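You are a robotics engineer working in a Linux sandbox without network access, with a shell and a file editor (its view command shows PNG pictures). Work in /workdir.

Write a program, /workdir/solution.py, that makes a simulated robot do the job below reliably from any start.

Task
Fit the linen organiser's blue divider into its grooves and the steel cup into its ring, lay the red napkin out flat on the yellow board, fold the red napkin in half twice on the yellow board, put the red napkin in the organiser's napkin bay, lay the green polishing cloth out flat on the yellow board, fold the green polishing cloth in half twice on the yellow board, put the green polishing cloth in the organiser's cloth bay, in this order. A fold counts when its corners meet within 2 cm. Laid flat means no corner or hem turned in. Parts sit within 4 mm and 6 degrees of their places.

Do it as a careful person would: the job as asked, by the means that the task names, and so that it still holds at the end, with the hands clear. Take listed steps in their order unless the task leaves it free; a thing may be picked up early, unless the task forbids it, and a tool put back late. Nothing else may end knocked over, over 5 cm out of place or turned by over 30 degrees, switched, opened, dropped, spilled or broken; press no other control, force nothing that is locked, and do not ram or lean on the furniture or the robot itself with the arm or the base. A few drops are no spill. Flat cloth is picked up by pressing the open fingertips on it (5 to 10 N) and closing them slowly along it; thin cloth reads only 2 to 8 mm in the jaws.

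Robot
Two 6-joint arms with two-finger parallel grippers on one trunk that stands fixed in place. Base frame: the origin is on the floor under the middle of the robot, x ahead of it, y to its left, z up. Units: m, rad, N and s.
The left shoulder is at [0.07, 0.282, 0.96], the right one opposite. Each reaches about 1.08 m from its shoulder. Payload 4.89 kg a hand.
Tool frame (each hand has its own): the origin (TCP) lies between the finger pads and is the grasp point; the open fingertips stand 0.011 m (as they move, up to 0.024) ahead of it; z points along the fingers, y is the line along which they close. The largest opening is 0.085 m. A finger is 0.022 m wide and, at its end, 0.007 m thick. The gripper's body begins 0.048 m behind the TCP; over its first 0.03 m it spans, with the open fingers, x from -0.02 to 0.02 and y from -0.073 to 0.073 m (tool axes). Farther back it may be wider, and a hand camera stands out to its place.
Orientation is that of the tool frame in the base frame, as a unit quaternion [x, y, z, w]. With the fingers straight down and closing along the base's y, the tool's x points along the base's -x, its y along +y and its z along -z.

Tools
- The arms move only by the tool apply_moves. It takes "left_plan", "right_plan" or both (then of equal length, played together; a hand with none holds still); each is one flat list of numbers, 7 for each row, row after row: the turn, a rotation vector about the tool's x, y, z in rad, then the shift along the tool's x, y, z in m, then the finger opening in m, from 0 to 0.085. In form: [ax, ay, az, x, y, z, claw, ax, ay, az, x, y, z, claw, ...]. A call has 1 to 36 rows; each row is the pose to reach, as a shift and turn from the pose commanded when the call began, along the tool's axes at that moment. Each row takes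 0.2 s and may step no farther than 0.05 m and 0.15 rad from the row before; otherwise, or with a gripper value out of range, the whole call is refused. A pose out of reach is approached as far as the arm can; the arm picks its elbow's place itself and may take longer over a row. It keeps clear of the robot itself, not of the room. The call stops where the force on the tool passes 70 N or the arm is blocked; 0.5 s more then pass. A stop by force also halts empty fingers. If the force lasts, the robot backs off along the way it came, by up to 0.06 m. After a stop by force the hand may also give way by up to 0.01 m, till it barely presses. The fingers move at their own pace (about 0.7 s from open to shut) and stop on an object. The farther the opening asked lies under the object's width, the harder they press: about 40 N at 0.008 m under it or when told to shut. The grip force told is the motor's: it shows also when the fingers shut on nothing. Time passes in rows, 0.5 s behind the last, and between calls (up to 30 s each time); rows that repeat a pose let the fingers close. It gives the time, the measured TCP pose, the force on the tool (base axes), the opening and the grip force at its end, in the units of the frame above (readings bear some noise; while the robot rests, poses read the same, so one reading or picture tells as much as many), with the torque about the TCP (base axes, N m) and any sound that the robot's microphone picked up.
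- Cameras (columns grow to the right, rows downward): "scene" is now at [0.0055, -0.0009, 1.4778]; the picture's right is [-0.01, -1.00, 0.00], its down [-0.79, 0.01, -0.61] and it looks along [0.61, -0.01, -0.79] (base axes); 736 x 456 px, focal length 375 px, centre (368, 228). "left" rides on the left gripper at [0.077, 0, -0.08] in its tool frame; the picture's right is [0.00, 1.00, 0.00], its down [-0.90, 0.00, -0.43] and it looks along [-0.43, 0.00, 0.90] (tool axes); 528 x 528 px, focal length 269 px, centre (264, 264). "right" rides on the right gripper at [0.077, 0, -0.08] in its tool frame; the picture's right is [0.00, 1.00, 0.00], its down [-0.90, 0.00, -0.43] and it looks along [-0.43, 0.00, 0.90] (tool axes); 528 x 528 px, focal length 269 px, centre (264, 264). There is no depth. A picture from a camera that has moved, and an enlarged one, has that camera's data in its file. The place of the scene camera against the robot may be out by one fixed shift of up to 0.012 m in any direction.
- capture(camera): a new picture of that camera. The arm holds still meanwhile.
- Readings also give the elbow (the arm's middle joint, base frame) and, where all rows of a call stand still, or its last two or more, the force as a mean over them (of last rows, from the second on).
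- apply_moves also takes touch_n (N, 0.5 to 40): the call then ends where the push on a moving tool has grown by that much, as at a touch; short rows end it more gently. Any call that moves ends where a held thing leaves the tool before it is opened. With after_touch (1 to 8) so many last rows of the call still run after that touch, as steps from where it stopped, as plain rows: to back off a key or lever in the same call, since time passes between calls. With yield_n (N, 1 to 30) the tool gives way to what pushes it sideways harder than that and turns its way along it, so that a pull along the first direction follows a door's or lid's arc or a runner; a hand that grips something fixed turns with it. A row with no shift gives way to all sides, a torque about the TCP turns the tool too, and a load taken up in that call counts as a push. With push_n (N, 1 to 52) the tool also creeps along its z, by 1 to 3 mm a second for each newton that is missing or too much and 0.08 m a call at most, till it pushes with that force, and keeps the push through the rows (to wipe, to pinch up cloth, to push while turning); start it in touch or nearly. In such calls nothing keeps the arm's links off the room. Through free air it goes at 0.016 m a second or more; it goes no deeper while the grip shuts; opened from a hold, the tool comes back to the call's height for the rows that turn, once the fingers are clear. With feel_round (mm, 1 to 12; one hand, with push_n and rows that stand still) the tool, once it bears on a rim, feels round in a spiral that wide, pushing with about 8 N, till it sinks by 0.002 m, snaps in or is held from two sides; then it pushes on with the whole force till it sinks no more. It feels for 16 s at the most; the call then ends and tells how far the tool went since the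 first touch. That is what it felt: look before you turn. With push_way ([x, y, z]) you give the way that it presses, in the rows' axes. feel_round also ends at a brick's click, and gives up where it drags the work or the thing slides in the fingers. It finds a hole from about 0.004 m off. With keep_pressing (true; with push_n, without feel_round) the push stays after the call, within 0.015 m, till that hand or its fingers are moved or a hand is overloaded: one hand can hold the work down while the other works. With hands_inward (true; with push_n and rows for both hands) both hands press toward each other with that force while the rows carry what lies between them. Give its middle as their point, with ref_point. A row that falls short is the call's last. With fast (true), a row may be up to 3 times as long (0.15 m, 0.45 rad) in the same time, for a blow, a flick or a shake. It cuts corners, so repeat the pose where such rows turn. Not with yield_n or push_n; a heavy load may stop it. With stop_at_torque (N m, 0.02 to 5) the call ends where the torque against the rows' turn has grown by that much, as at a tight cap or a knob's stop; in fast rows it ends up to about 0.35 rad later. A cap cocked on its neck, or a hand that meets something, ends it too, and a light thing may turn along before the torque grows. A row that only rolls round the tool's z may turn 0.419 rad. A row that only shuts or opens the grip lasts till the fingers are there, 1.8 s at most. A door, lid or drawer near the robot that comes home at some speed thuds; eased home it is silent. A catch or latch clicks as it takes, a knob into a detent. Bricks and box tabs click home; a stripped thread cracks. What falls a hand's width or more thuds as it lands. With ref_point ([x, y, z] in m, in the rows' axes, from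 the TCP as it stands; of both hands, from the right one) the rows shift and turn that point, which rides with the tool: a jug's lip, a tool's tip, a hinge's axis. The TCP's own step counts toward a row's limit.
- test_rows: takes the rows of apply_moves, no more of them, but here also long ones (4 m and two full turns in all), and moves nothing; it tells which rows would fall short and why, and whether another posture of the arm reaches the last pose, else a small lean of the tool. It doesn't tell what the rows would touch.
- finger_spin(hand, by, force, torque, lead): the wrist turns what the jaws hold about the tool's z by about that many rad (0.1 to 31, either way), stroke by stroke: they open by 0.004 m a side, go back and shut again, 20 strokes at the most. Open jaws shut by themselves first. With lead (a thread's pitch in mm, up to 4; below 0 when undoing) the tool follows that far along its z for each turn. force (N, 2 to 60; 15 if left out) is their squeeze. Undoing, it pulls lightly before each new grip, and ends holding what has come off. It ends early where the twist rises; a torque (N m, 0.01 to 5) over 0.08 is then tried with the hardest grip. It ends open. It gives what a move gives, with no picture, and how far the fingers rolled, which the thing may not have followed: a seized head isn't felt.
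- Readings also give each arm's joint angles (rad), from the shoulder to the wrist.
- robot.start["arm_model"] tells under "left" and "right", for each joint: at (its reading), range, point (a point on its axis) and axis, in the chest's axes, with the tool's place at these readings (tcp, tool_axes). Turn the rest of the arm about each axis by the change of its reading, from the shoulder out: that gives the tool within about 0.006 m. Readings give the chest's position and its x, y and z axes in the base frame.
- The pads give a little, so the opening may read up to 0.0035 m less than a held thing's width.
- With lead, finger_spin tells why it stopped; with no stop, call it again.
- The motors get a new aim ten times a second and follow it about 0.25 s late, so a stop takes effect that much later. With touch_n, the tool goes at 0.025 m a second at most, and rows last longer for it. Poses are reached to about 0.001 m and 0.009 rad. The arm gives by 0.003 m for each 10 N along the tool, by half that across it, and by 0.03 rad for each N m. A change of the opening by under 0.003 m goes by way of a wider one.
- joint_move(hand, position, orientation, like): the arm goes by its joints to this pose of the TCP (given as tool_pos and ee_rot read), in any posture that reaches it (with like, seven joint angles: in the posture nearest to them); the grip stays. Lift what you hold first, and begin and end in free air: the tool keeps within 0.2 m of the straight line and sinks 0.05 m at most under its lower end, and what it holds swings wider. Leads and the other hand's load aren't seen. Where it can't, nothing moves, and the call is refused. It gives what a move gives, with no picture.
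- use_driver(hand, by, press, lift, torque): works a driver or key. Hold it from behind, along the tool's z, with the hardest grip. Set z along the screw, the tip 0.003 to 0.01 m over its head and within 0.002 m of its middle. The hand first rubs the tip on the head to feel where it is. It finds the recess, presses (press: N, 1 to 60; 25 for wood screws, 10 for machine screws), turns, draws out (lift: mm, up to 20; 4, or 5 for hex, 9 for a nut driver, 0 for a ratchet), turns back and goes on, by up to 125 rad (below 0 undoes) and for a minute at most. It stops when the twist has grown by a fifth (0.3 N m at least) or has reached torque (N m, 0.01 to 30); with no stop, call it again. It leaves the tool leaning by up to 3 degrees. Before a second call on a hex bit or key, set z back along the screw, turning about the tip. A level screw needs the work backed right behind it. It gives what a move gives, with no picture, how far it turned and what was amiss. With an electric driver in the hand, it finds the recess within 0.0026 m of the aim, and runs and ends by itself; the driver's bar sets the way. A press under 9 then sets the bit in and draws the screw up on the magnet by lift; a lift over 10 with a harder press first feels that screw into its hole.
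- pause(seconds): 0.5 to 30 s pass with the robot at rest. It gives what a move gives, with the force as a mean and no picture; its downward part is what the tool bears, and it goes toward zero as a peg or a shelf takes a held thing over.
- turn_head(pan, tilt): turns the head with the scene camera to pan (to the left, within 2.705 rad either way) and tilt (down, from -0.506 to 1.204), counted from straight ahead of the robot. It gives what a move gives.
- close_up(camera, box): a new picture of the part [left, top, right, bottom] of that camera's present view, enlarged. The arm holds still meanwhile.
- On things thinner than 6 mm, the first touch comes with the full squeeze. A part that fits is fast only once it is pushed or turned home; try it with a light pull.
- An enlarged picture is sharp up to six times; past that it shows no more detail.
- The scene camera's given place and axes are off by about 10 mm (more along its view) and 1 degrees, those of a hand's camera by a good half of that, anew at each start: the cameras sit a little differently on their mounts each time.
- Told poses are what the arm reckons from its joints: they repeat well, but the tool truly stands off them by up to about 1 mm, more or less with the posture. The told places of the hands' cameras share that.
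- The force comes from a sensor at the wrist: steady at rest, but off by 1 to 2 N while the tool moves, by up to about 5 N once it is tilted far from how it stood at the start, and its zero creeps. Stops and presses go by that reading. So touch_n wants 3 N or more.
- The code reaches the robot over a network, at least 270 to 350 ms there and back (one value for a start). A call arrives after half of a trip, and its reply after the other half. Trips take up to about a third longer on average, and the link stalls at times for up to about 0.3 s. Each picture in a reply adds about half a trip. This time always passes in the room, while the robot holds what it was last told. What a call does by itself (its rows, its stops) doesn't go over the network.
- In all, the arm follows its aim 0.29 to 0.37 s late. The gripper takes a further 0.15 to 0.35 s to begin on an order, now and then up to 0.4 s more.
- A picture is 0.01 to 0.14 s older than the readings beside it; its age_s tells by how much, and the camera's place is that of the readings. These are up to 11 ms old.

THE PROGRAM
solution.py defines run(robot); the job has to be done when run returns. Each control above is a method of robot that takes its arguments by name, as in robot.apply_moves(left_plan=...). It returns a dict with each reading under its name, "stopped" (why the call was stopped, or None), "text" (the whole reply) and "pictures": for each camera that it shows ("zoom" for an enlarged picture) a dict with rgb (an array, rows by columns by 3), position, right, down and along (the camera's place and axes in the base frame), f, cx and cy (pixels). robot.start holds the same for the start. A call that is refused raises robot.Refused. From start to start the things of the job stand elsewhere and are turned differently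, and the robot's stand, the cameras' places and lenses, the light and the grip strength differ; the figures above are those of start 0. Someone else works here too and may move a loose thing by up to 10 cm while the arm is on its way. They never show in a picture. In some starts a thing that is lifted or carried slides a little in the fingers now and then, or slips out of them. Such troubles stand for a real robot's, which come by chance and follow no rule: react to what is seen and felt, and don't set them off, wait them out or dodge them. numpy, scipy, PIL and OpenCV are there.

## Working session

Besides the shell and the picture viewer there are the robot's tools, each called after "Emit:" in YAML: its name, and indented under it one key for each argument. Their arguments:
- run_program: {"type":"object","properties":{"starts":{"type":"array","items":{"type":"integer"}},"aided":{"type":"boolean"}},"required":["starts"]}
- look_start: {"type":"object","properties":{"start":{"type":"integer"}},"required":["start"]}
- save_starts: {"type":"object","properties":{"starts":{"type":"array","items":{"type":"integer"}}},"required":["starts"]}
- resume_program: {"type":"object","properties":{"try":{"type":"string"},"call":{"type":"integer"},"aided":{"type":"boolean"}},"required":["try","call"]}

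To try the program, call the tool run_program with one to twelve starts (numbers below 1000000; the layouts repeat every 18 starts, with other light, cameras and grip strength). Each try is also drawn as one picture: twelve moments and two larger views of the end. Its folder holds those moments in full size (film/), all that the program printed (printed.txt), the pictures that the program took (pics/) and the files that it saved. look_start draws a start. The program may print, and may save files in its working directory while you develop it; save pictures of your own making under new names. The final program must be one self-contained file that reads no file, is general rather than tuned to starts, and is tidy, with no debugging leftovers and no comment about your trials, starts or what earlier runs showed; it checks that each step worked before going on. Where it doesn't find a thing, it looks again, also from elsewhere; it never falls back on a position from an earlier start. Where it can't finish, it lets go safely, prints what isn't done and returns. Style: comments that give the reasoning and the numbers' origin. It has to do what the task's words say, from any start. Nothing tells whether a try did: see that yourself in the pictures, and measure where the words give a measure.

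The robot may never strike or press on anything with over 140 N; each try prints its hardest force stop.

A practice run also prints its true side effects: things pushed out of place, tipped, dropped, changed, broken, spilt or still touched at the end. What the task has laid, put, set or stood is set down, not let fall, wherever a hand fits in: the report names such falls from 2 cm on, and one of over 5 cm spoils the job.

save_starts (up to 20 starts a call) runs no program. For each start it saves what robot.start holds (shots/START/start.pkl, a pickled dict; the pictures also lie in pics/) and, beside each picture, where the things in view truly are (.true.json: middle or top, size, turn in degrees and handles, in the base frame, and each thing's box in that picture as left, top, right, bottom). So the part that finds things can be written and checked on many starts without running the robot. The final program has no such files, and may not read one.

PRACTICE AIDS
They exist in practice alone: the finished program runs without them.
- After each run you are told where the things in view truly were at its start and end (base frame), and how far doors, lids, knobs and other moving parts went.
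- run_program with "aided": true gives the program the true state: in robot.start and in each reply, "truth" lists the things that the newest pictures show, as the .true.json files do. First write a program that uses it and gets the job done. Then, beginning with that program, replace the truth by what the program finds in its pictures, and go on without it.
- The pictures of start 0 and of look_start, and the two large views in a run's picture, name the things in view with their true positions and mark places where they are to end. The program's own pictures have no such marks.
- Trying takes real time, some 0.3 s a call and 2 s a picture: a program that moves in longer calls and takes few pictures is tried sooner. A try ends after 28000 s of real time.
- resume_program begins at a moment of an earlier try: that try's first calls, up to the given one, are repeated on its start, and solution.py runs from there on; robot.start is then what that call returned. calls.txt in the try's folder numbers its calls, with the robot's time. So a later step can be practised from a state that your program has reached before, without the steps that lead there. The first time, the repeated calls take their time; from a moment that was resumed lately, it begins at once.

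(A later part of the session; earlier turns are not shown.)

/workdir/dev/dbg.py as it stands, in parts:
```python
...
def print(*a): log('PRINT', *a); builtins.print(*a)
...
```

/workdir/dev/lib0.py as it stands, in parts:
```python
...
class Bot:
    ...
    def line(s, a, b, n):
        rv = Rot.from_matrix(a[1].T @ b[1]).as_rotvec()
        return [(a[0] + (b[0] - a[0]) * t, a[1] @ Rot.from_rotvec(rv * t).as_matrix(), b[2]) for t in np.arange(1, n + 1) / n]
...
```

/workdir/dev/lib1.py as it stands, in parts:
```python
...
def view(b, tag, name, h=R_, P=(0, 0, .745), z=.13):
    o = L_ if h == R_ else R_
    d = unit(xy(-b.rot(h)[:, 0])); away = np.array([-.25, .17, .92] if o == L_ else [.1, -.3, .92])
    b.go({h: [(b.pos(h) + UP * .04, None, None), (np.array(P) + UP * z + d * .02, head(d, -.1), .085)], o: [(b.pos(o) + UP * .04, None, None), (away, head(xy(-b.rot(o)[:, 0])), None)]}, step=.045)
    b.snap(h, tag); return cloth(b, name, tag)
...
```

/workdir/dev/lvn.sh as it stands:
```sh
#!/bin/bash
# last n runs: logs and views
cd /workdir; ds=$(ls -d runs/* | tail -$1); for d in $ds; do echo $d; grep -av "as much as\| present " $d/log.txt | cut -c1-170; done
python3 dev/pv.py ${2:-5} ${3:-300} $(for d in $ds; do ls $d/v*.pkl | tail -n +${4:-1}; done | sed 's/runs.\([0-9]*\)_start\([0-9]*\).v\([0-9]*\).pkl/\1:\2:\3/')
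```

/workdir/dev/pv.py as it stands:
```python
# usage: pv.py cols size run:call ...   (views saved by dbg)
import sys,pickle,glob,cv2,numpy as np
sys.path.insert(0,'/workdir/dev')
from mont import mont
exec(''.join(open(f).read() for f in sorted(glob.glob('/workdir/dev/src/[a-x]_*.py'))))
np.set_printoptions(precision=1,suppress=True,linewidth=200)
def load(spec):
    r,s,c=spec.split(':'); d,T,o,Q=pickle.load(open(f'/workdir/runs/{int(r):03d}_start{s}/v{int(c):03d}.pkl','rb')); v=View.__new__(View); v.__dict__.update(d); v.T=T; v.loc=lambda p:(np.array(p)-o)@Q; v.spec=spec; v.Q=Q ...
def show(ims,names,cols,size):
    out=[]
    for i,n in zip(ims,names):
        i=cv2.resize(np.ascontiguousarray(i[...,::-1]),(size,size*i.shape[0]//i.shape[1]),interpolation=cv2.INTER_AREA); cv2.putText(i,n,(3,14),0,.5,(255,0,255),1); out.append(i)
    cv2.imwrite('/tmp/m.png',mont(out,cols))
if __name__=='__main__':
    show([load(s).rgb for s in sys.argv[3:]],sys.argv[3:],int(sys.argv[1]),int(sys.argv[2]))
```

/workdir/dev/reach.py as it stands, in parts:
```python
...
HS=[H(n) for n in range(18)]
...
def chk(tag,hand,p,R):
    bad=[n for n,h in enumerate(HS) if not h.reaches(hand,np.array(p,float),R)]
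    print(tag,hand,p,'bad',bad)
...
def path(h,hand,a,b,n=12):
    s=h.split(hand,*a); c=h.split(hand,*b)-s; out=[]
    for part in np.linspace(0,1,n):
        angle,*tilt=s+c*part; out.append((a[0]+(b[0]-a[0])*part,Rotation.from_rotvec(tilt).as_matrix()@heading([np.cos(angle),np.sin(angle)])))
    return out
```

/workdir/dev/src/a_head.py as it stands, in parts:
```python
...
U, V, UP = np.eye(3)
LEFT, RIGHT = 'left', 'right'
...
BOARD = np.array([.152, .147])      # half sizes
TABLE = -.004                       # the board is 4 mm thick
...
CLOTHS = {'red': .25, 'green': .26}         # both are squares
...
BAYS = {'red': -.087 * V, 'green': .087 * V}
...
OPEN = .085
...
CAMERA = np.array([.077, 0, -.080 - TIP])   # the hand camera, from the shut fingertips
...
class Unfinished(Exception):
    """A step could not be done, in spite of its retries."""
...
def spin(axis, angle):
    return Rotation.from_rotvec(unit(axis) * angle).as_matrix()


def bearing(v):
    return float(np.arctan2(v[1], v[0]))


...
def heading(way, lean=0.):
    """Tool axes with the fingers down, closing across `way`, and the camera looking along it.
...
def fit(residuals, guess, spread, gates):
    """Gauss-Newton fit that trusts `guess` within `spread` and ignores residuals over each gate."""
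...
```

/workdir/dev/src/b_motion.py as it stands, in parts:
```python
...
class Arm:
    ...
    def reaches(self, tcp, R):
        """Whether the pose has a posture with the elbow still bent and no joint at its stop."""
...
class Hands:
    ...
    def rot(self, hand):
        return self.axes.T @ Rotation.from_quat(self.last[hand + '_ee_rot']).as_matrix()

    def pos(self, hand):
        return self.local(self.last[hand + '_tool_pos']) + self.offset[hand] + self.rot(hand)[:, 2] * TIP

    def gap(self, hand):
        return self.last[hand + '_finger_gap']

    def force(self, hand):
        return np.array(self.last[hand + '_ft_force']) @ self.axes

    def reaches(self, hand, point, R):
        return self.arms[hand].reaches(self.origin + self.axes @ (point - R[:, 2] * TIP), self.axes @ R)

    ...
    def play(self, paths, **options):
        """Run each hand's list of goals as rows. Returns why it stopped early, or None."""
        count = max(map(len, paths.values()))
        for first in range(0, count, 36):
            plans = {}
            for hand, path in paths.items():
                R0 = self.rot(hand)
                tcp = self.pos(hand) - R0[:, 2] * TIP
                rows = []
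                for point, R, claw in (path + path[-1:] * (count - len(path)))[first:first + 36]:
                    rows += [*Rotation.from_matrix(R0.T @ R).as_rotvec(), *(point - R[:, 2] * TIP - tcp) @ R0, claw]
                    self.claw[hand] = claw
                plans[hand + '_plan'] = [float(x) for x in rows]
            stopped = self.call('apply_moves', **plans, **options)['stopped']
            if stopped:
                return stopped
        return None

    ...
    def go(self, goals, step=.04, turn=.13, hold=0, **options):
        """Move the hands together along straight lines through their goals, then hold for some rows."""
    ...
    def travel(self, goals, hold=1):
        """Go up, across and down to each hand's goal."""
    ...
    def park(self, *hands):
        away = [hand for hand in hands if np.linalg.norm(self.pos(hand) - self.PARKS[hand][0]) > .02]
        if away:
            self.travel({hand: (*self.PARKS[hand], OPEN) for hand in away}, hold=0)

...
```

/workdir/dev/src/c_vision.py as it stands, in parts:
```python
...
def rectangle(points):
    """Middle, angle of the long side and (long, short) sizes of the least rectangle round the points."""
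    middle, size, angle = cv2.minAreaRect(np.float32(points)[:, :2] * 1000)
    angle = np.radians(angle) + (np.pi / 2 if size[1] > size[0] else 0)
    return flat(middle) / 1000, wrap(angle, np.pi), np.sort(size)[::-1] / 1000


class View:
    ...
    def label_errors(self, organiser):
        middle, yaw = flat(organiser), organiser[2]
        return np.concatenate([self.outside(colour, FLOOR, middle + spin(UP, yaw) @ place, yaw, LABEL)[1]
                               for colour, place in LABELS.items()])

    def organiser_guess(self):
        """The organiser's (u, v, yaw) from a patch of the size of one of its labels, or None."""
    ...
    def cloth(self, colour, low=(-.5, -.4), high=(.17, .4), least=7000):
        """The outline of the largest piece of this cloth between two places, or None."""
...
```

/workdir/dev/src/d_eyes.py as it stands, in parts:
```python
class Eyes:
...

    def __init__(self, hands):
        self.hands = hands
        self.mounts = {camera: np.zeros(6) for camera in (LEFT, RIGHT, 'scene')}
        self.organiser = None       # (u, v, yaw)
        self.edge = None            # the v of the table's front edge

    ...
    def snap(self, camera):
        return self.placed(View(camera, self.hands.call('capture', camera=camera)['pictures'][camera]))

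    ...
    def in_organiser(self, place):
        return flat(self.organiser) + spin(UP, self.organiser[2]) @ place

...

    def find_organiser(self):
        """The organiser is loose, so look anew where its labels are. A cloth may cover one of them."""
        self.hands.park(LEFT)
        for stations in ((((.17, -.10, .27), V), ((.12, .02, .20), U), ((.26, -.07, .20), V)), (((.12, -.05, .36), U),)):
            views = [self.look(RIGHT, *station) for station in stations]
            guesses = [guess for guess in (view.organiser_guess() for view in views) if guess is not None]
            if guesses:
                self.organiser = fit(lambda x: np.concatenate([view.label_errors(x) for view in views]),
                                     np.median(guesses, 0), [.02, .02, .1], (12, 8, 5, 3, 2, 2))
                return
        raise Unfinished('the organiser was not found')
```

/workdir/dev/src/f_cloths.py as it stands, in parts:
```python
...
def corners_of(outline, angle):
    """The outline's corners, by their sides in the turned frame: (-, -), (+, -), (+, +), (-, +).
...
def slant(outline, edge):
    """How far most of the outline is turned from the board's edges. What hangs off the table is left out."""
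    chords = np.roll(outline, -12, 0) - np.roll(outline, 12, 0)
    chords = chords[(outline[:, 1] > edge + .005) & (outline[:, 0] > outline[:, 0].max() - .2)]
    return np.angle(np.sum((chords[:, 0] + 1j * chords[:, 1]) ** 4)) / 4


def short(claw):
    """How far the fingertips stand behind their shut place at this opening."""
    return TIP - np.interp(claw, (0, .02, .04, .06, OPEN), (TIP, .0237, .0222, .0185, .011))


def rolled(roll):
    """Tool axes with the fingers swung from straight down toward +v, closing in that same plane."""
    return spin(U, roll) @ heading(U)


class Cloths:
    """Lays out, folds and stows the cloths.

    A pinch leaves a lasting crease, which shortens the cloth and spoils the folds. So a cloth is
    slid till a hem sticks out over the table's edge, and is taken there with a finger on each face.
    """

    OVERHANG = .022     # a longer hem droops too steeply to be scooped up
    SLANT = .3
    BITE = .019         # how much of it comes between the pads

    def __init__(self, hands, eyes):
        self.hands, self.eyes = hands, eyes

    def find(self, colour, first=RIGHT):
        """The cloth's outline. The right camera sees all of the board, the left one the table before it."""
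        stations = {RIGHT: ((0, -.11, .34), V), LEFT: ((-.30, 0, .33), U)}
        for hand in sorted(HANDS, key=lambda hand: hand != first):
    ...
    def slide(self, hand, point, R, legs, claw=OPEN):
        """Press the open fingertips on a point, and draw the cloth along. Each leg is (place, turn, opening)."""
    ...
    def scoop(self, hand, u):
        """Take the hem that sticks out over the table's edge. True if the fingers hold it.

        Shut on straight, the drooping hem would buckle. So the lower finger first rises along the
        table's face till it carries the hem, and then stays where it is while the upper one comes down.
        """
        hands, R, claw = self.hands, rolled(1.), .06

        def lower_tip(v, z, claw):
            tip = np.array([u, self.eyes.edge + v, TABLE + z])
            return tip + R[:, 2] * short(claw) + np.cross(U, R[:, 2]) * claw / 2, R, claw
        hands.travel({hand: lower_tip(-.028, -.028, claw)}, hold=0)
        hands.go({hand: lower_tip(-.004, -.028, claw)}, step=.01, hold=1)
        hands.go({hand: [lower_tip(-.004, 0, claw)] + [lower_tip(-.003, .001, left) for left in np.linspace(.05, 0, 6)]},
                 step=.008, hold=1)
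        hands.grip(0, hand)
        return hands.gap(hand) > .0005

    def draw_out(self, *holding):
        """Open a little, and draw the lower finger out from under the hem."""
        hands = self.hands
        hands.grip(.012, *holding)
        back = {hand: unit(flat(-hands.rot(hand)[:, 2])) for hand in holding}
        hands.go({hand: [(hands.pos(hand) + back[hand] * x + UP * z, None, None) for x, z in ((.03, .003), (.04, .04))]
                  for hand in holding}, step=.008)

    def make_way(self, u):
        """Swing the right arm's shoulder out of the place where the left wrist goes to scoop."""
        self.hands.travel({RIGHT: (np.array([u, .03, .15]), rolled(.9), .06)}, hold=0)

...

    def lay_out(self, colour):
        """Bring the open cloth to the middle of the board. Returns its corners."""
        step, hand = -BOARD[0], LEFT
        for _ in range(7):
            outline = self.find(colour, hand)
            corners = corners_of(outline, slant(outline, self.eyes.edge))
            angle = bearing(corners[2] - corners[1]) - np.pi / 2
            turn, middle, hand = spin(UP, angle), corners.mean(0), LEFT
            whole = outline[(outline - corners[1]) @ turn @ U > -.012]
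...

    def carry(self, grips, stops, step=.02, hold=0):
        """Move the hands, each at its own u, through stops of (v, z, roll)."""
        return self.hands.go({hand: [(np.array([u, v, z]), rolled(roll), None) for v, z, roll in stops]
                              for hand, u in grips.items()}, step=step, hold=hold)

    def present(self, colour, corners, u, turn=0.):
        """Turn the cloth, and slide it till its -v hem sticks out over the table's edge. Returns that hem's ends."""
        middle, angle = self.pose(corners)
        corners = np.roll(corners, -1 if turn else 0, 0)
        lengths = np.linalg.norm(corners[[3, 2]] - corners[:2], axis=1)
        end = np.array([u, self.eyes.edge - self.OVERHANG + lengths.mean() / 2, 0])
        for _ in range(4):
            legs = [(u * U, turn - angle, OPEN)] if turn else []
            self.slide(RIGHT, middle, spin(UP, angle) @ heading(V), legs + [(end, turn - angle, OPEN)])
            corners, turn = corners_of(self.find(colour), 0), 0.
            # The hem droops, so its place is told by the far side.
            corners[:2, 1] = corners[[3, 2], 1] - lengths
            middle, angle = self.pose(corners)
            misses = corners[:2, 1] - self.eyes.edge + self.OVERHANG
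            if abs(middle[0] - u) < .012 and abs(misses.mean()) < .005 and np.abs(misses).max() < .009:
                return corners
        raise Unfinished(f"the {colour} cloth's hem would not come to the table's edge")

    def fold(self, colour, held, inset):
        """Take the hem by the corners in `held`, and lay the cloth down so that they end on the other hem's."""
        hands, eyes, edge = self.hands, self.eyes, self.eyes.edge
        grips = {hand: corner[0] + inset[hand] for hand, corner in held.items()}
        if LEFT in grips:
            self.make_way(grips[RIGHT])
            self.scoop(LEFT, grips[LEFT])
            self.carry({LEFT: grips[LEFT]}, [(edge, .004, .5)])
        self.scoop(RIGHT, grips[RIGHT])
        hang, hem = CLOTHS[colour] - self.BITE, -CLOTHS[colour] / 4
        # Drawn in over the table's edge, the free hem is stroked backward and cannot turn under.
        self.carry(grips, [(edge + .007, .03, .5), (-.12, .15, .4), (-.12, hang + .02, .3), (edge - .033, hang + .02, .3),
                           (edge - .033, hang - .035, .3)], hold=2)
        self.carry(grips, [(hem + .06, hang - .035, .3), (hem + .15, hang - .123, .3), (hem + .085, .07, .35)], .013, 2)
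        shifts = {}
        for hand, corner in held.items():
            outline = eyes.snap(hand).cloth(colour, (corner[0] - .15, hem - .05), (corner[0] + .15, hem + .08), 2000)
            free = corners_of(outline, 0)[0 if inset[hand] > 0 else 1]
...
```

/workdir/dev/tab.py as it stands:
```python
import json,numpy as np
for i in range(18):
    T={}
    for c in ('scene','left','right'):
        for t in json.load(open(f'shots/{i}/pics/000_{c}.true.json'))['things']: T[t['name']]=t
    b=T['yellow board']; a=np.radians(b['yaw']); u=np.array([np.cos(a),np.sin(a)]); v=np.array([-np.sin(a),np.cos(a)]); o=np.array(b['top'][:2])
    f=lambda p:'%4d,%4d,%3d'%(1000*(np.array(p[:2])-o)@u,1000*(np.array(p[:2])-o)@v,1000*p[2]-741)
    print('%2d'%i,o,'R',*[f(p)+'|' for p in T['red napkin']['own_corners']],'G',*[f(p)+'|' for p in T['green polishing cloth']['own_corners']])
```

Emit:
resume_program:
  try: "055_start157"
  call: 115
  aided: true

```text
start 157: the program ran to its end; ended at 339 s after 24 calls; force stops 0; side effects: none; picture: runs/061_start157/film.png
truly, at the start (base frame, m): divider middle [0.826, 0.169, 0.773], turned -39.0 degrees; straw cup middle [0.732, 0.253, 0.775], turned 137.0 degrees; red napkin middle [0.433, 0.167, 0.739], its own corners [[0.251, 0.179, 0.734], [0.425, 0.002, 0.71], [0.605, 0.154, 0.746], [0.443, 0.341, 0.738]], 100% lying open; yellow board top [0.686, 0.025, 0.744], turned -45.0 degrees; organiser's napkin bay top [0.834, -0.194, 0.745], turned -45.0 degrees; green polishing cloth middle [0.593, 0.34, 0.739], its own corners [[0.408, 0.34, 0.721], [0.581, 0.156, 0.742], [0.774, 0.335, 0.741], [0.595, 0.504, 0.705]], 100% lying open; organiser's cloth bay top [0.957, -0.071, 0.745], turned -45.0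 degrees; measure leaflet middle [0.92, 0.565, 0.873], turned 45.0 degrees; linen organiser middle [0.875, -0.111, 0.757], turned -45.0 degrees; divider rest middle [0.826, 0.169, 0.75], turned -39.0 degrees; valve spring middle [0.969, 0.205, 0.763], turned 135.0 degrees; plunger middle [1.025, 0.262, 0.777], turned 135.0 degrees
truly, at the end (base frame, m): divider middle [0.896, -0.134, 0.772], turned -45.0 degrees; straw cup middle [0.915, 0.052, 0.78], turned 143.0 degrees; red napkin middle [0.689, 0.026, 0.745], its own corners [[0.508, 0.021, 0.745], [0.684, -0.148, 0.745], [0.863, 0.026, 0.745], [0.683, 0.199, 0.745]], 100% lying open; yellow board top [0.686, 0.025, 0.744], turned -45.0 degrees; organiser's napkin bay top [0.834, -0.194, 0.745], turned -45.0 degrees; green polishing cloth middle [0.593, 0.34, 0.739], its own corners [[0.413, 0.334, 0.711], [0.58, 0.156, 0.741], [0.774, 0.334, 0.741], [0.595, 0.505, 0.706]], 100% lying open; organiser's cloth bay top [0.957, -0.071, 0.745], turned -45.0 degrees; divider rest middle [0.827, 0.171, 0.75], turned -39.0 degrees; linen organiser middle [0.875, -0.112, 0.757], turned -45.0 degrees; valve spring middle [0.969, 0.205, 0.763], turned 135.0 degrees
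```

```bash
cd /workdir; dev/lvn.sh 1 4 380 1
```

```text
runs/061_start157
     seen -383,-182 -132,-175 -190,18 -400,-49
  c9 slide -246,-189,-122 -16,-187,-51 -82,11,2 -320,-64,-2 top 5
     seen -280,-182 -37,-159 -82,10 -318,-63
  c15 slide -120,-170,-2 126,-162,-2 123,88,2 -125,79,2 top 4
     seen -118,-171 125,-161 124,88 -127,78
  c22 slide -123,-128,2 121,-123,2 125,127,2 -125,122,2 top 5
     seen -125,-129 122,-126 126,124 -124,122
RES red flat c24 244 347 top 5
     TRUE  gre -411,26,-32 -167,18,-2 -156,281,-2 -403,276,-37 top 1 open 1.0 | 01,23: 246 250 03,12: 250 263 02,13: 362 351
```

View /tmp/m.png

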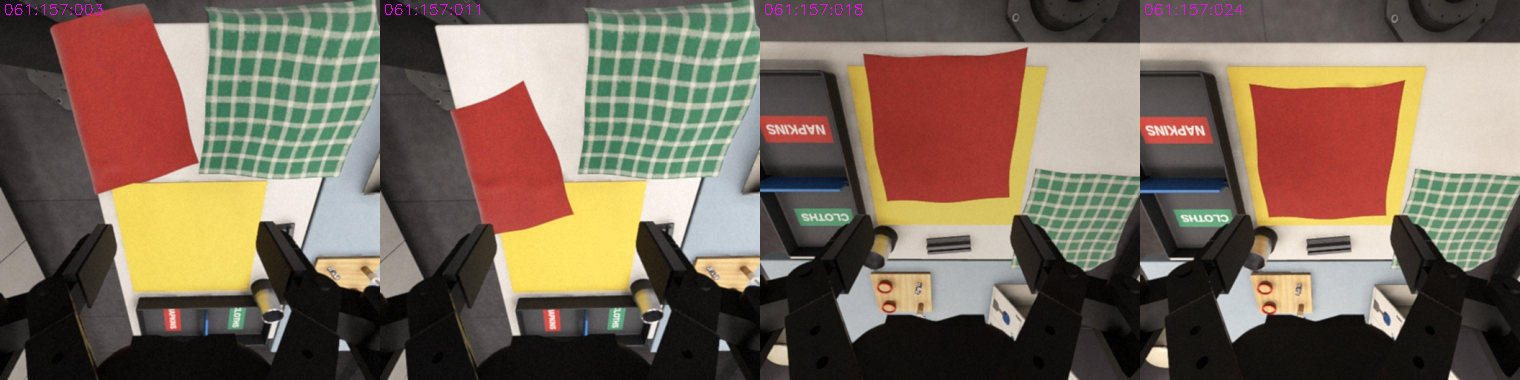

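```bash
cd /workdir/dev; python3 - <<'EOF'
from reach import *
def rl(r): return spin(U,r)@heading(U)
def bad(hand,p,R): return [n for n,h in enumerate(HS) if not h.reaches(hand,np.array(p,float),R)]
R=rl(1.)
def lt(u,v,z,claw): return np.array([u,-.177+v,TABLE+z])+R[:,2]*short(claw)+np.cross(U,R[:,2])*claw/2
for u in (-.045,-.058,-.07,-.08): print(u,[bad(LEFT,p,R) for p in (lt(u,-.028,-.028,.06),lt(u,-.028,-.028,.06)*[1,1,0]+UP*.1,lt(u,-.003,.001,0))])
for b in (-.05,.124):
  for u in (.255,): print([bad(RIGHT,(u,b+v,z),rl(r)) for v,z,r in ((.025,.18,.7),(.025,.11,.7),(-.005,.09,.55),(-.025,.055,.4),(-.031,.022,.3),(-.04,.055,.3),(-.04,.1,.3))])
for place,way,lean in (((.24,-.026,.27),V,.2),((.26,.0,.27),V,.2),((.26,.03,.25),V,.2),((.2,.08,.25),U,.2),((.16,.06,.25),U+V,.2)):
    R=heading(way,lean); print(place,bad(RIGHT,np.array(place)-R@CAMERA,R))
EOF
cd /workdir; python3 dev/tab.py | cut -c1-150
```

```text
-0.045 [[5, 7], [5, 7], [5, 7]]
-0.058 [[], [], []]
-0.07 [[], [], []]
-0.08 [[], [], []]
[[], [], [], [], [], [], []]
[[], [], [], [], [], [], []]
(0.24, -0.026, 0.27) [8, 10]
(0.26, 0.0, 0.27) [0, 1, 8, 9, 10, 14]
(0.26, 0.03, 0.25) [0, 1, 6, 8, 9, 10, 13, 14, 17]
(0.2, 0.08, 0.25) [0, 1, 6, 8, 9, 10, 13, 14, 17]
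(0.16, 0.06, 0.25) [0, 1, 8, 9, 10, 13, 14]
 0 [ 0.721 -0.081] R -418,-171,-24| -185,-200,-43| -125,  16,  6| -368,  72,  0| G -406,  -4,-26| -159,   4,  4| -166, 266,  0| -405, 257,-32|
 1 [ 0.721 -0.01 ] R -365,-198,-40| -116,-193,-32| -124,  36,  4| -373,  26,  0| G -405,   0, -7| -147,  21,  6| -163, 283,  0| -408, 262,-30|
 2 [ 0.686 -0.045] R -403,-200,-14| -156,-198,-39| -134,  26,  7| -381,  46,  0| G -411,  19,-43| -182, -21,  0| -137, 236,  0| -393, 276, -9|
 3 [ 0.651 -0.01 ] R -357,-208,-32| -111,-183, -1| -149,  66,  5| -394,  25, -1| G -407,  19,-34| -169,  25,  1| -171, 287,  0| -406, 280,-38|
 4 [ 0.651 -0.081] R -372,-184,  0| -123,-183, -1| -120,  68,  4| -369,  67,  0| G -406,  33,-51| -188,  -5,  0| -146, 253,  0| -398, 284,-23|
 5 [ 0.686 -0.187] R -410,-197,-11| -164,-193,-47| -132,  20,  7| -379,  48,  0| G -405, -19, -8| -149,   6,  6| -171, 267,  0| -410, 242,-33|
 6 [0.651 0.061] R -379,-202,-35| -130,-197,-24| -143,  43,  7| -391,  28, -1| G -409,  16,-30| -167,  13,  2| -160, 276,  0| -406, 279,-26|
 7 [ 0.686 -0.187] R -418,-175,-30| -187,-204,-36| -136,  23,  8| -381,  71,  0| G -417,  31,-34| -176,   0,  1| -139, 259,  0| -392, 284,-24|
 8 [ 0.757 -0.045] R -410,-178,-24| -171,-192, -2| -154,  59,  0| -398,  72,-12| G -415,  14,-25| -167,  12,  1| -161, 274,  0| -404, 275,-31|
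 9 [ 0.721 -0.01 ] R -412,-194, -8| -165,-200,-20| -149,  43,  5| -395,  56, -5| G -412,  -7,-11| -156,  13,  4| -173, 274,  0| -408, 253,-38|
10 [0.721 0.061] R -360,-200,-42| -114,-192, -9| -146,  55,  6| -392,  21, -1| G -409,  -7, -7| -151,   1,  5| -156, 264,  0| -411, 254,-17|
11 [ 0.651 -0.151] R -376,-178,  0| -127,-190, -2| -111,  60,  4| -361,  72,  0| G -414,  24,-30| -169,   4,  1| -146, 263,  0| -400, 278,-23|
12 [ 0.651 -0.01 ] R -415,-193, -6| -168,-198,-42| -133,  23,  7| -380,  55,  0| G -392,  14,  1| -132,  12,  8| -126, 275,  0| -386, 276, -5|
13 [0.686 0.025] R -416,-198, -7| -168,-200,-31| -148,  33,  5| -395,  51, -3| G -419,  26,-20| -166,  18,  1| -156, 281,  0| -403, 274,-36|
14 [ 0.721 -0.081] R -406,-194,-31| -159,-195,-43| -142,  25,  6| -391,  40, -1| G -411, -15, -3| -153, -38,  5| -126, 222,  0| -385, 246,  0|
15 [ 0.651 -0.01 ] R -413,-204,-36| -165,-196,-33| -168,  33,  0| -408,  27,-22| G -417,  -7,-26| -169, -16,  1| -157, 245,  0| -410, 254,-19|
16 [ 0.615 -0.116] R -412,-203, -8| -164,-199,-10| -164,  49,  0| -410,  47,-11| G -405, -12, -2| -146,   0,  6| -152, 261,  0| -409, 251,-11|
17 [0.651 0.061] R -406,-202,-29| -173,-200,-23| -163,  41,  0| -410,  48, -9| G -392, -17,  1| -134,  15,  6| -164, 276,  0| -411, 243,-24|
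```

```bash
cd /workdir/dev; cp -r src src_ctx7; python3 - <<'EOF'
p='src/f_cloths.py'; s=open(p).read()
head=s[:s.index("    def lay_out(self, colour):")]
head=head.replace('''    SLANT = .3
''','''    SLANT = .3          # a hem climbs the board's edge if it meets it at this angle (rad)
''')
head=head.replace('''        hands.grip(0, hand)
        return hands.gap(hand) > .0005

''','''        hands.grip(0, hand)
        if not hands.holds(hand):
            self.draw_out(hand)
        return hands.holds(hand)

''')
head=head[:head.index("    def make_way")]
head=head.replace('''def short(claw):''','''def pose_of(corners):
    """The middle of four corners, and how far their sides are turned."""
    sides = np.roll(corners, -1, 0) - corners
    return corners.mean(0), bearing(sides[0] - sides[2] + np.cross(sides[1] - sides[3], UP))


def measures(corners, length, width):
    """Whether the corners make this rectangle, to the 2 cm that the job allows."""
    sides = np.linalg.norm(np.roll(corners, -1, 0) - corners, axis=1)
    diagonals = np.linalg.norm(corners[:2] - corners[2:], axis=1)
    misses = np.r_[np.sort(sides) - [width, width, length, length], diagonals - np.hypot(length, width)]
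    return np.abs(misses).max() < .025


def short(claw):''')
tail='''    def carry(self, grips, stops, step=.02, hold=0):
        """Move the hands, each at its own u, through stops of (v, z, roll)."""
        return self.hands.go({hand: [(np.array([u, v, z]), rolled(roll), None) for v, z, roll in stops]
                              for hand, u in grips.items()}, step=step, hold=hold)

    # The board's edge is a wall to a hem that meets it squarely, and the fingers cannot climb it
    # either. So a cloth comes onto the board by stages, with a look after each.

    def slant_at_corner(self, middle, hem, post, angle):
        """Turn the cloth a little, and bring its leading hem up to the board's corner at `post`."""
        side, ahead = np.sign(post[1]), spin(UP, angle) @ U
        by = -side * .17 - angle        # turned farther, too much of the cloth would hang off the table
        pivot = post - ahead * ((post - hem.mean(0)) @ ahead)
        turned = pivot + spin(UP, by) @ (middle - pivot)
        end = turned + post - pivot - U * .008 + V * side * max(.06 - abs(turned[1]), 0)
        self.slide(LEFT, middle, spin(UP, -by) @ heading(U), [(turned, by, OPEN), (end, by, OPEN)])

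    def arch(self, hem, post, angle):
        """Bring a hem over the board's corner at `post`: shut by a little, the fingers raise an arch in it."""
        side, turn = np.sign(post[1]), spin(UP, angle)
        near = (hem - post) @ turn
        start = post + turn @ np.array([near[np.abs(near[:, 1] + side * .01) < .02, 0].mean() - .014, -side * .009, 0])
        by = -side * max(.4 + side * angle, 0)
        end = post + spin(UP, angle + by) @ np.array([-.003, -side * .009, 0])
        self.slide(LEFT, start, turn @ heading(U), [(start, 0, .037), (end, by, .037), (end, by, .055)], .055)

    def zip_over(self, middle, hem, behind, angle):
        """Where a hem crosses the board's edge aslant, the part on the board lifts the next part up."""
        pivot, by, last = middle, 0., -BOARD[0] - .016
        if len(behind):
            lead = np.sign(hem[:, 1].mean() - behind[:, 1].mean())
            pivot, by = behind[(behind[:, 1] * lead).argmax()], -lead * max(self.SLANT + lead * angle, 0)
        start = np.array([min(middle[0], -BOARD[0] - .09), middle[1], 0])
        turned = pivot + spin(UP, by) @ (start - pivot)
        v = min(turned[1], 0)
        # Rubbed to and fro along the edge, the hem has little friction left to hold it back.
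        strokes = np.linspace(turned[0], last, 2 * int(abs(last - turned[0]) / .009) + 1)
        places = [turned] + [np.array([u, v - .02 * (i % 2), 0]) for i, u in enumerate(strokes)]
        self.slide(LEFT, start, spin(UP, -by) @ heading(U),
                   [(place, by, OPEN) for place in places] + [(places[-1], -angle, OPEN)])

    def draw_in(self, outline, middle, angle):
        """Press on the part of the cloth that is over the board's edge, and draw the rest after it."""
        across = np.clip(outline[np.abs(outline[:, 0] + BOARD[0] - .025) < .001, 1], -BOARD[1], BOARD[1])
        point = np.array([-BOARD[0] + .015, (across.min() + across.max()) / 2, 0])
        self.slide(LEFT, point, heading(U), [(point + U * .03, 0, OPEN), ((point - middle) @ spin(UP, angle), -angle, OPEN)])

    def lay_out(self, colour):
        """Bring the open cloth to the middle of the board. Returns its corners."""
        size, step, hand = CLOTHS[colour], -BOARD[0], LEFT
        for _ in range(9):
            outline = self.find(colour, hand)
            corners = corners_of(outline, slant(outline, self.eyes.edge))
            angle = bearing(corners[2] - corners[1]) - np.pi / 2
            ahead, middle, hand = spin(UP, angle) @ U, corners.mean(0), LEFT
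            whole = outline[(outline - corners[1]) @ ahead > -.014]
            hem = whole[np.abs(whole[:, 1]) < BOARD[1]]
            behind = hem[hem[:, 0] < step + .002]
            post = np.array([step, np.sign(middle[1]) * BOARD[1], 0])
            if middle[0] > step + .05:
                middle, angle = pose_of(corners)
                if np.abs(middle).max() < .012 and abs(angle) < .06:
                    if measures(corners, size, size) and cv2.contourArea(np.float32(outline[:, :2])) > .88 * size ** 2:
                        return corners
                    break
                self.slide(RIGHT, middle, spin(UP, angle) @ heading(V), [(0 * U, -angle, OPEN)])
                hand = RIGHT
            elif len(hem) and hem[:, 0].min() > step + .03:
                self.draw_in(outline, corners[1:3].mean(0) - ahead * size / 2, angle)
                hand = RIGHT
            elif len(behind) < len(hem) - 6:
                self.zip_over(middle, hem, behind, angle)
            elif post[1] * angle < -.006 and (post - corners[1]) @ ahead < .028:
                self.arch(whole, post, angle)
            else:
                self.slant_at_corner(middle, corners[1:3], post, angle)
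        raise Unfinished(f'the {colour} cloth would not lie flat on the board')

    def look(self, colour):
        outline = self.find(colour)
        return corners_of(outline, slant(outline, self.eyes.edge))

    def present(self, colour, corners, u, quarters=0):
        """Turn the cloth, and slide it till its -v hem sticks out over the table's edge. Returns its corners."""
        hem = self.eyes.edge - self.OVERHANG
        middle, angle = pose_of(corners)
        corners, turn = np.roll(corners, quarters, 0), quarters * np.pi / 2
        lengths = np.linalg.norm(corners[[3, 2]] - corners[:2], axis=1)
        for _ in range(4):
            legs = [(0 * U, turn - angle, OPEN)] if turn else []
            end = np.array([u, hem + lengths.mean() / 2, 0])
            self.slide(RIGHT, middle, spin(UP, angle) @ heading(V), legs + [(end, turn - angle, OPEN)])
            corners, turn = self.look(colour), 0.
            # The hem droops, so its place is told by the far side.
            corners[:2, 1] = corners[[3, 2], 1] - lengths
            middle, angle = pose_of(corners)
            misses = corners[:2, 1] - hem
            if abs(middle[0] - u) < .012 and abs(misses.mean()) < .005 and np.abs(misses).max() < .009:
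                return corners
        raise Unfinished(f"the {colour} cloth's hem would not come to the table's edge")

    def retreat(self, corners):
        """After a missed scoop, slide the cloth back from the table's edge."""
        middle = corners.mean(0)
        self.slide(RIGHT, middle, heading(V), [(middle * U, 0, OPEN)])

    def fold_once(self, colour, corners):
        """Lift the cloth by two corners, lay its free hem down, and lay the held hem on that one."""
        hands, edge, size = self.hands, self.eyes.edge, CLOTHS[colour]
        for _ in range(3):
            corners = self.present(colour, corners, .01)
            grips = {LEFT: corners[0, 0] + .018, RIGHT: corners[1, 0] - .018}
            # This pose swings the right shoulder out of the place where the left wrist goes to scoop.
            hands.travel({RIGHT: (np.array([grips[RIGHT], .03, .15]), rolled(.9), .06)}, hold=0)
            if self.scoop(LEFT, grips[LEFT]):
                self.carry({LEFT: grips[LEFT]}, [(edge, .004, .5)])
                if self.scoop(RIGHT, grips[RIGHT]):
                    break
                self.draw_out(LEFT)
            self.retreat(corners)
            corners = self.look(colour)
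        else:
            raise Unfinished(f'the {colour} cloth could not be taken by its corners')
        hang, hem = size - self.BITE, -size / 4
        # Drawn in over the table's edge, the free hem is stroked backward and cannot turn under.
        self.carry(grips, [(edge + .007, .03, .5), (-.12, .15, .4), (-.12, hang + .02, .3), (edge - .033, hang + .02, .3),
                           (edge - .033, hang - .035, .3)], hold=2)
        self.carry(grips, [(hem + .06, hang - .035, .3), (hem + .15, hang - .123, .3), (hem + .085, .07, .35)], .013, 2)
        shifts = {}
        for hand, index in ((LEFT, 0), (RIGHT, 1)):
            u = corners[index, 0]
            outline = self.eyes.snap(hand).cloth(colour, (u - .15, hem - .05), (u + .15, hem + .08), 2000)
            shifts[hand] = (np.array([u, hem, 0]) if outline is None else corners_of(outline, 0)[index]) - corners[index]
        across = np.mean([shift[0] for shift in shifts.values()])
        hands.go({hand: [(np.array([grips[hand] + across, edge + shift[1] + v, z]), rolled(.9), None)
                         for v, z in ((.02, .035), (.003, .019))] for hand, shift in shifts.items()}, step=.01, hold=1)
        self.draw_out(*grips)
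        corners = self.look(colour)
        if not measures(corners, size, size / 2):
            raise Unfinished(f"the {colour} cloth's first fold is not true")
        return corners

    def fold_again(self, colour, corners):
        """Carry one end of the strip over onto the other. If the strip hung, its two layers would splay."""
        size, quarters = CLOTHS[colour], -1
        for _ in range(3):
            corners, quarters = self.present(colour, corners, -.05, quarters), 0
            grip = min(corners[0, 0] + .055, -.058)     # only the left hand can roll over; it reaches no farther
            self.hands.park(RIGHT)
            if self.scoop(LEFT, grip):
                start, end = self.eyes.edge - .003, corners[3, 1] - self.BITE + .002
                # The arc is flatter than a half circle, so that it leaves the other end lying still.
                radius = (end - start) / 2
                self.carry({LEFT: grip}, [(start + radius * (1 - np.cos(angle)), .8 * radius * np.sin(angle), roll)
                                          for angle, roll in np.linspace((.3, 1.), (2.6, -.9), 9)], .015)
                self.carry({LEFT: grip + corners[3, 0] - corners[0, 0] + .003}, [(end, .019, -.9)], .01, 1)
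                self.draw_out(LEFT)
            else:
                self.retreat(corners)
            corners = self.look(colour)
            if measures(corners, size / 2, size / 2):
                return corners
            if not measures(corners, size, size / 2):
                break
        raise Unfinished(f"the {colour} cloth's second fold is not true")

    def stow(self, colour, corners):
        """Take the packet by its open side, where the fold beside the fingers keeps the layers in line."""
        hands, edge, hang, quarters = self.hands, self.eyes.edge, CLOTHS[colour] / 2 - self.BITE, 1
        self.eyes.find_organiser()
        for _ in range(3):
            corners, quarters = self.present(colour, corners, .03, quarters), 0
            grip = corners[0, 0] + .055
            if self.scoop(RIGHT, grip):
                break
            self.retreat(corners)
            corners = self.look(colour)
        else:
            raise Unfinished(f'the folded {colour} cloth could not be taken')
        self.carry({RIGHT: grip}, [(edge + .007, .03, .9), (-.14, .18, .7)])
        u, v, _ = self.eyes.in_organiser(BAYS[colour]) + U * (grip - corners[:2, 0].mean())
        self.carry({RIGHT: u}, [(v + .025, .18, .7)], hold=2)
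        # The packet is laid down taut. The hand rights itself as it sinks, to stay clear of the divider.
        self.carry({RIGHT: u}, [(v + .025, hang, .7), (v - .005, hang - .02, .55), (v - .026, .055, .4),
                                (v - .032, .022, .3)], .01, 1)
        hands.grip(.012, RIGHT)
        self.carry({RIGHT: u}, [(v - .04, .055, .3), (v - .04, .1, .3)], .008)
        if not self.stowed(colour, self.eyes.look(RIGHT, *self.eyes.OVER_BAYS)):
            raise Unfinished(f'the {colour} cloth does not lie folded in its bay')

    def stowed(self, colour, view):
        bay, half = self.eyes.in_organiser(BAYS[colour])[:2], CLOTHS[colour] / 2
        outline = view.cloth(colour, bay - .13, bay + .13)
        if outline is None:
            return False
        # Off the board, the pale border is added all round, and the packet's height enlarges it too.
        middle, _, size = rectangle(outline)
        return np.abs(middle[:2] - bay).max() < .03 and half - .03 < size[1] and size[0] < half + .045

    def put_away(self, colour, done):
        corners = self.lay_out(colour)
        done(f'lay the {colour} cloth out')
        corners = self.fold_again(colour, self.fold_once(colour, corners))
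        done(f'fold the {colour} cloth')
        self.stow(colour, corners)
        done(f'put the {colour} cloth in its bay')
'''
open(p,'w').write(head+tail)

p='src/b_motion.py'; s=open(p).read()
s=s.replace('''    def force(self, hand):''','''    def holds(self, hand):
        """Shut on nothing, the fingers read 0; one layer of cloth reads 1.5 mm."""
        return self.claw[hand] == 0 and self.gap(hand) > .0005

    def force(self, hand):''')
s=s.replace('''            for hand, path in paths.items():
                R0 = self.rot(hand)
''','''            for hand, path in paths.items():
                if first and np.linalg.norm(path[min(first, len(path)) - 1][0] - self.pos(hand)) > .03:
                    return 'out of reach'
                R0 = self.rot(hand)
''')
open(p,'w').write(s)

p='src/d_eyes.py'; s=open(p).read()
s=s.replace('''    def __init__(self, hands):
        self.hands = hands
        self.mounts''','''    OVER_BAYS = (.25, .02, .27), -U, -.2

    def __init__(self, hands):
        self.hands = hands
        self.mounts''')
old=s[s.index("    def find_organiser(self):"):]
new='''    def read_labels(self, views):
        """The organiser's (u, v, yaw) as these pictures show it, or None. A cloth may cover one label."""
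        guesses = [guess for guess in (view.organiser_guess() for view in views) if guess is not None]
        if not guesses:
            return None
        return fit(lambda x: np.concatenate([view.label_errors(x) for view in views]),
                   np.median(guesses, 0), [.02, .02, .1], (12, 8, 5, 3, 2, 2))

    def find_organiser(self):
        """The organiser is loose, so look anew where it is. Returns the pictures."""
        self.hands.park(LEFT)
        for stations in ((((.17, -.10, .27), V), ((.12, .02, .20), U), self.OVER_BAYS), (((.12, -.05, .36), U),)):
            views = [self.look(RIGHT, *station) for station in stations]
            organiser = self.read_labels(views)
            if organiser is not None:
                self.organiser = organiser
                return views
        raise Unfinished('the organiser was not found')

'''
open(p,'w').write(s.replace(old,new))
EOF
python3 - <<'EOF'
from reach import *
R=heading(-U,-.2); chk('over',RIGHT,np.array((.25,.02,.27))-R@CAMERA,R)
EOF
```

```text
over right [0.2 0.  0.2] bad []
```

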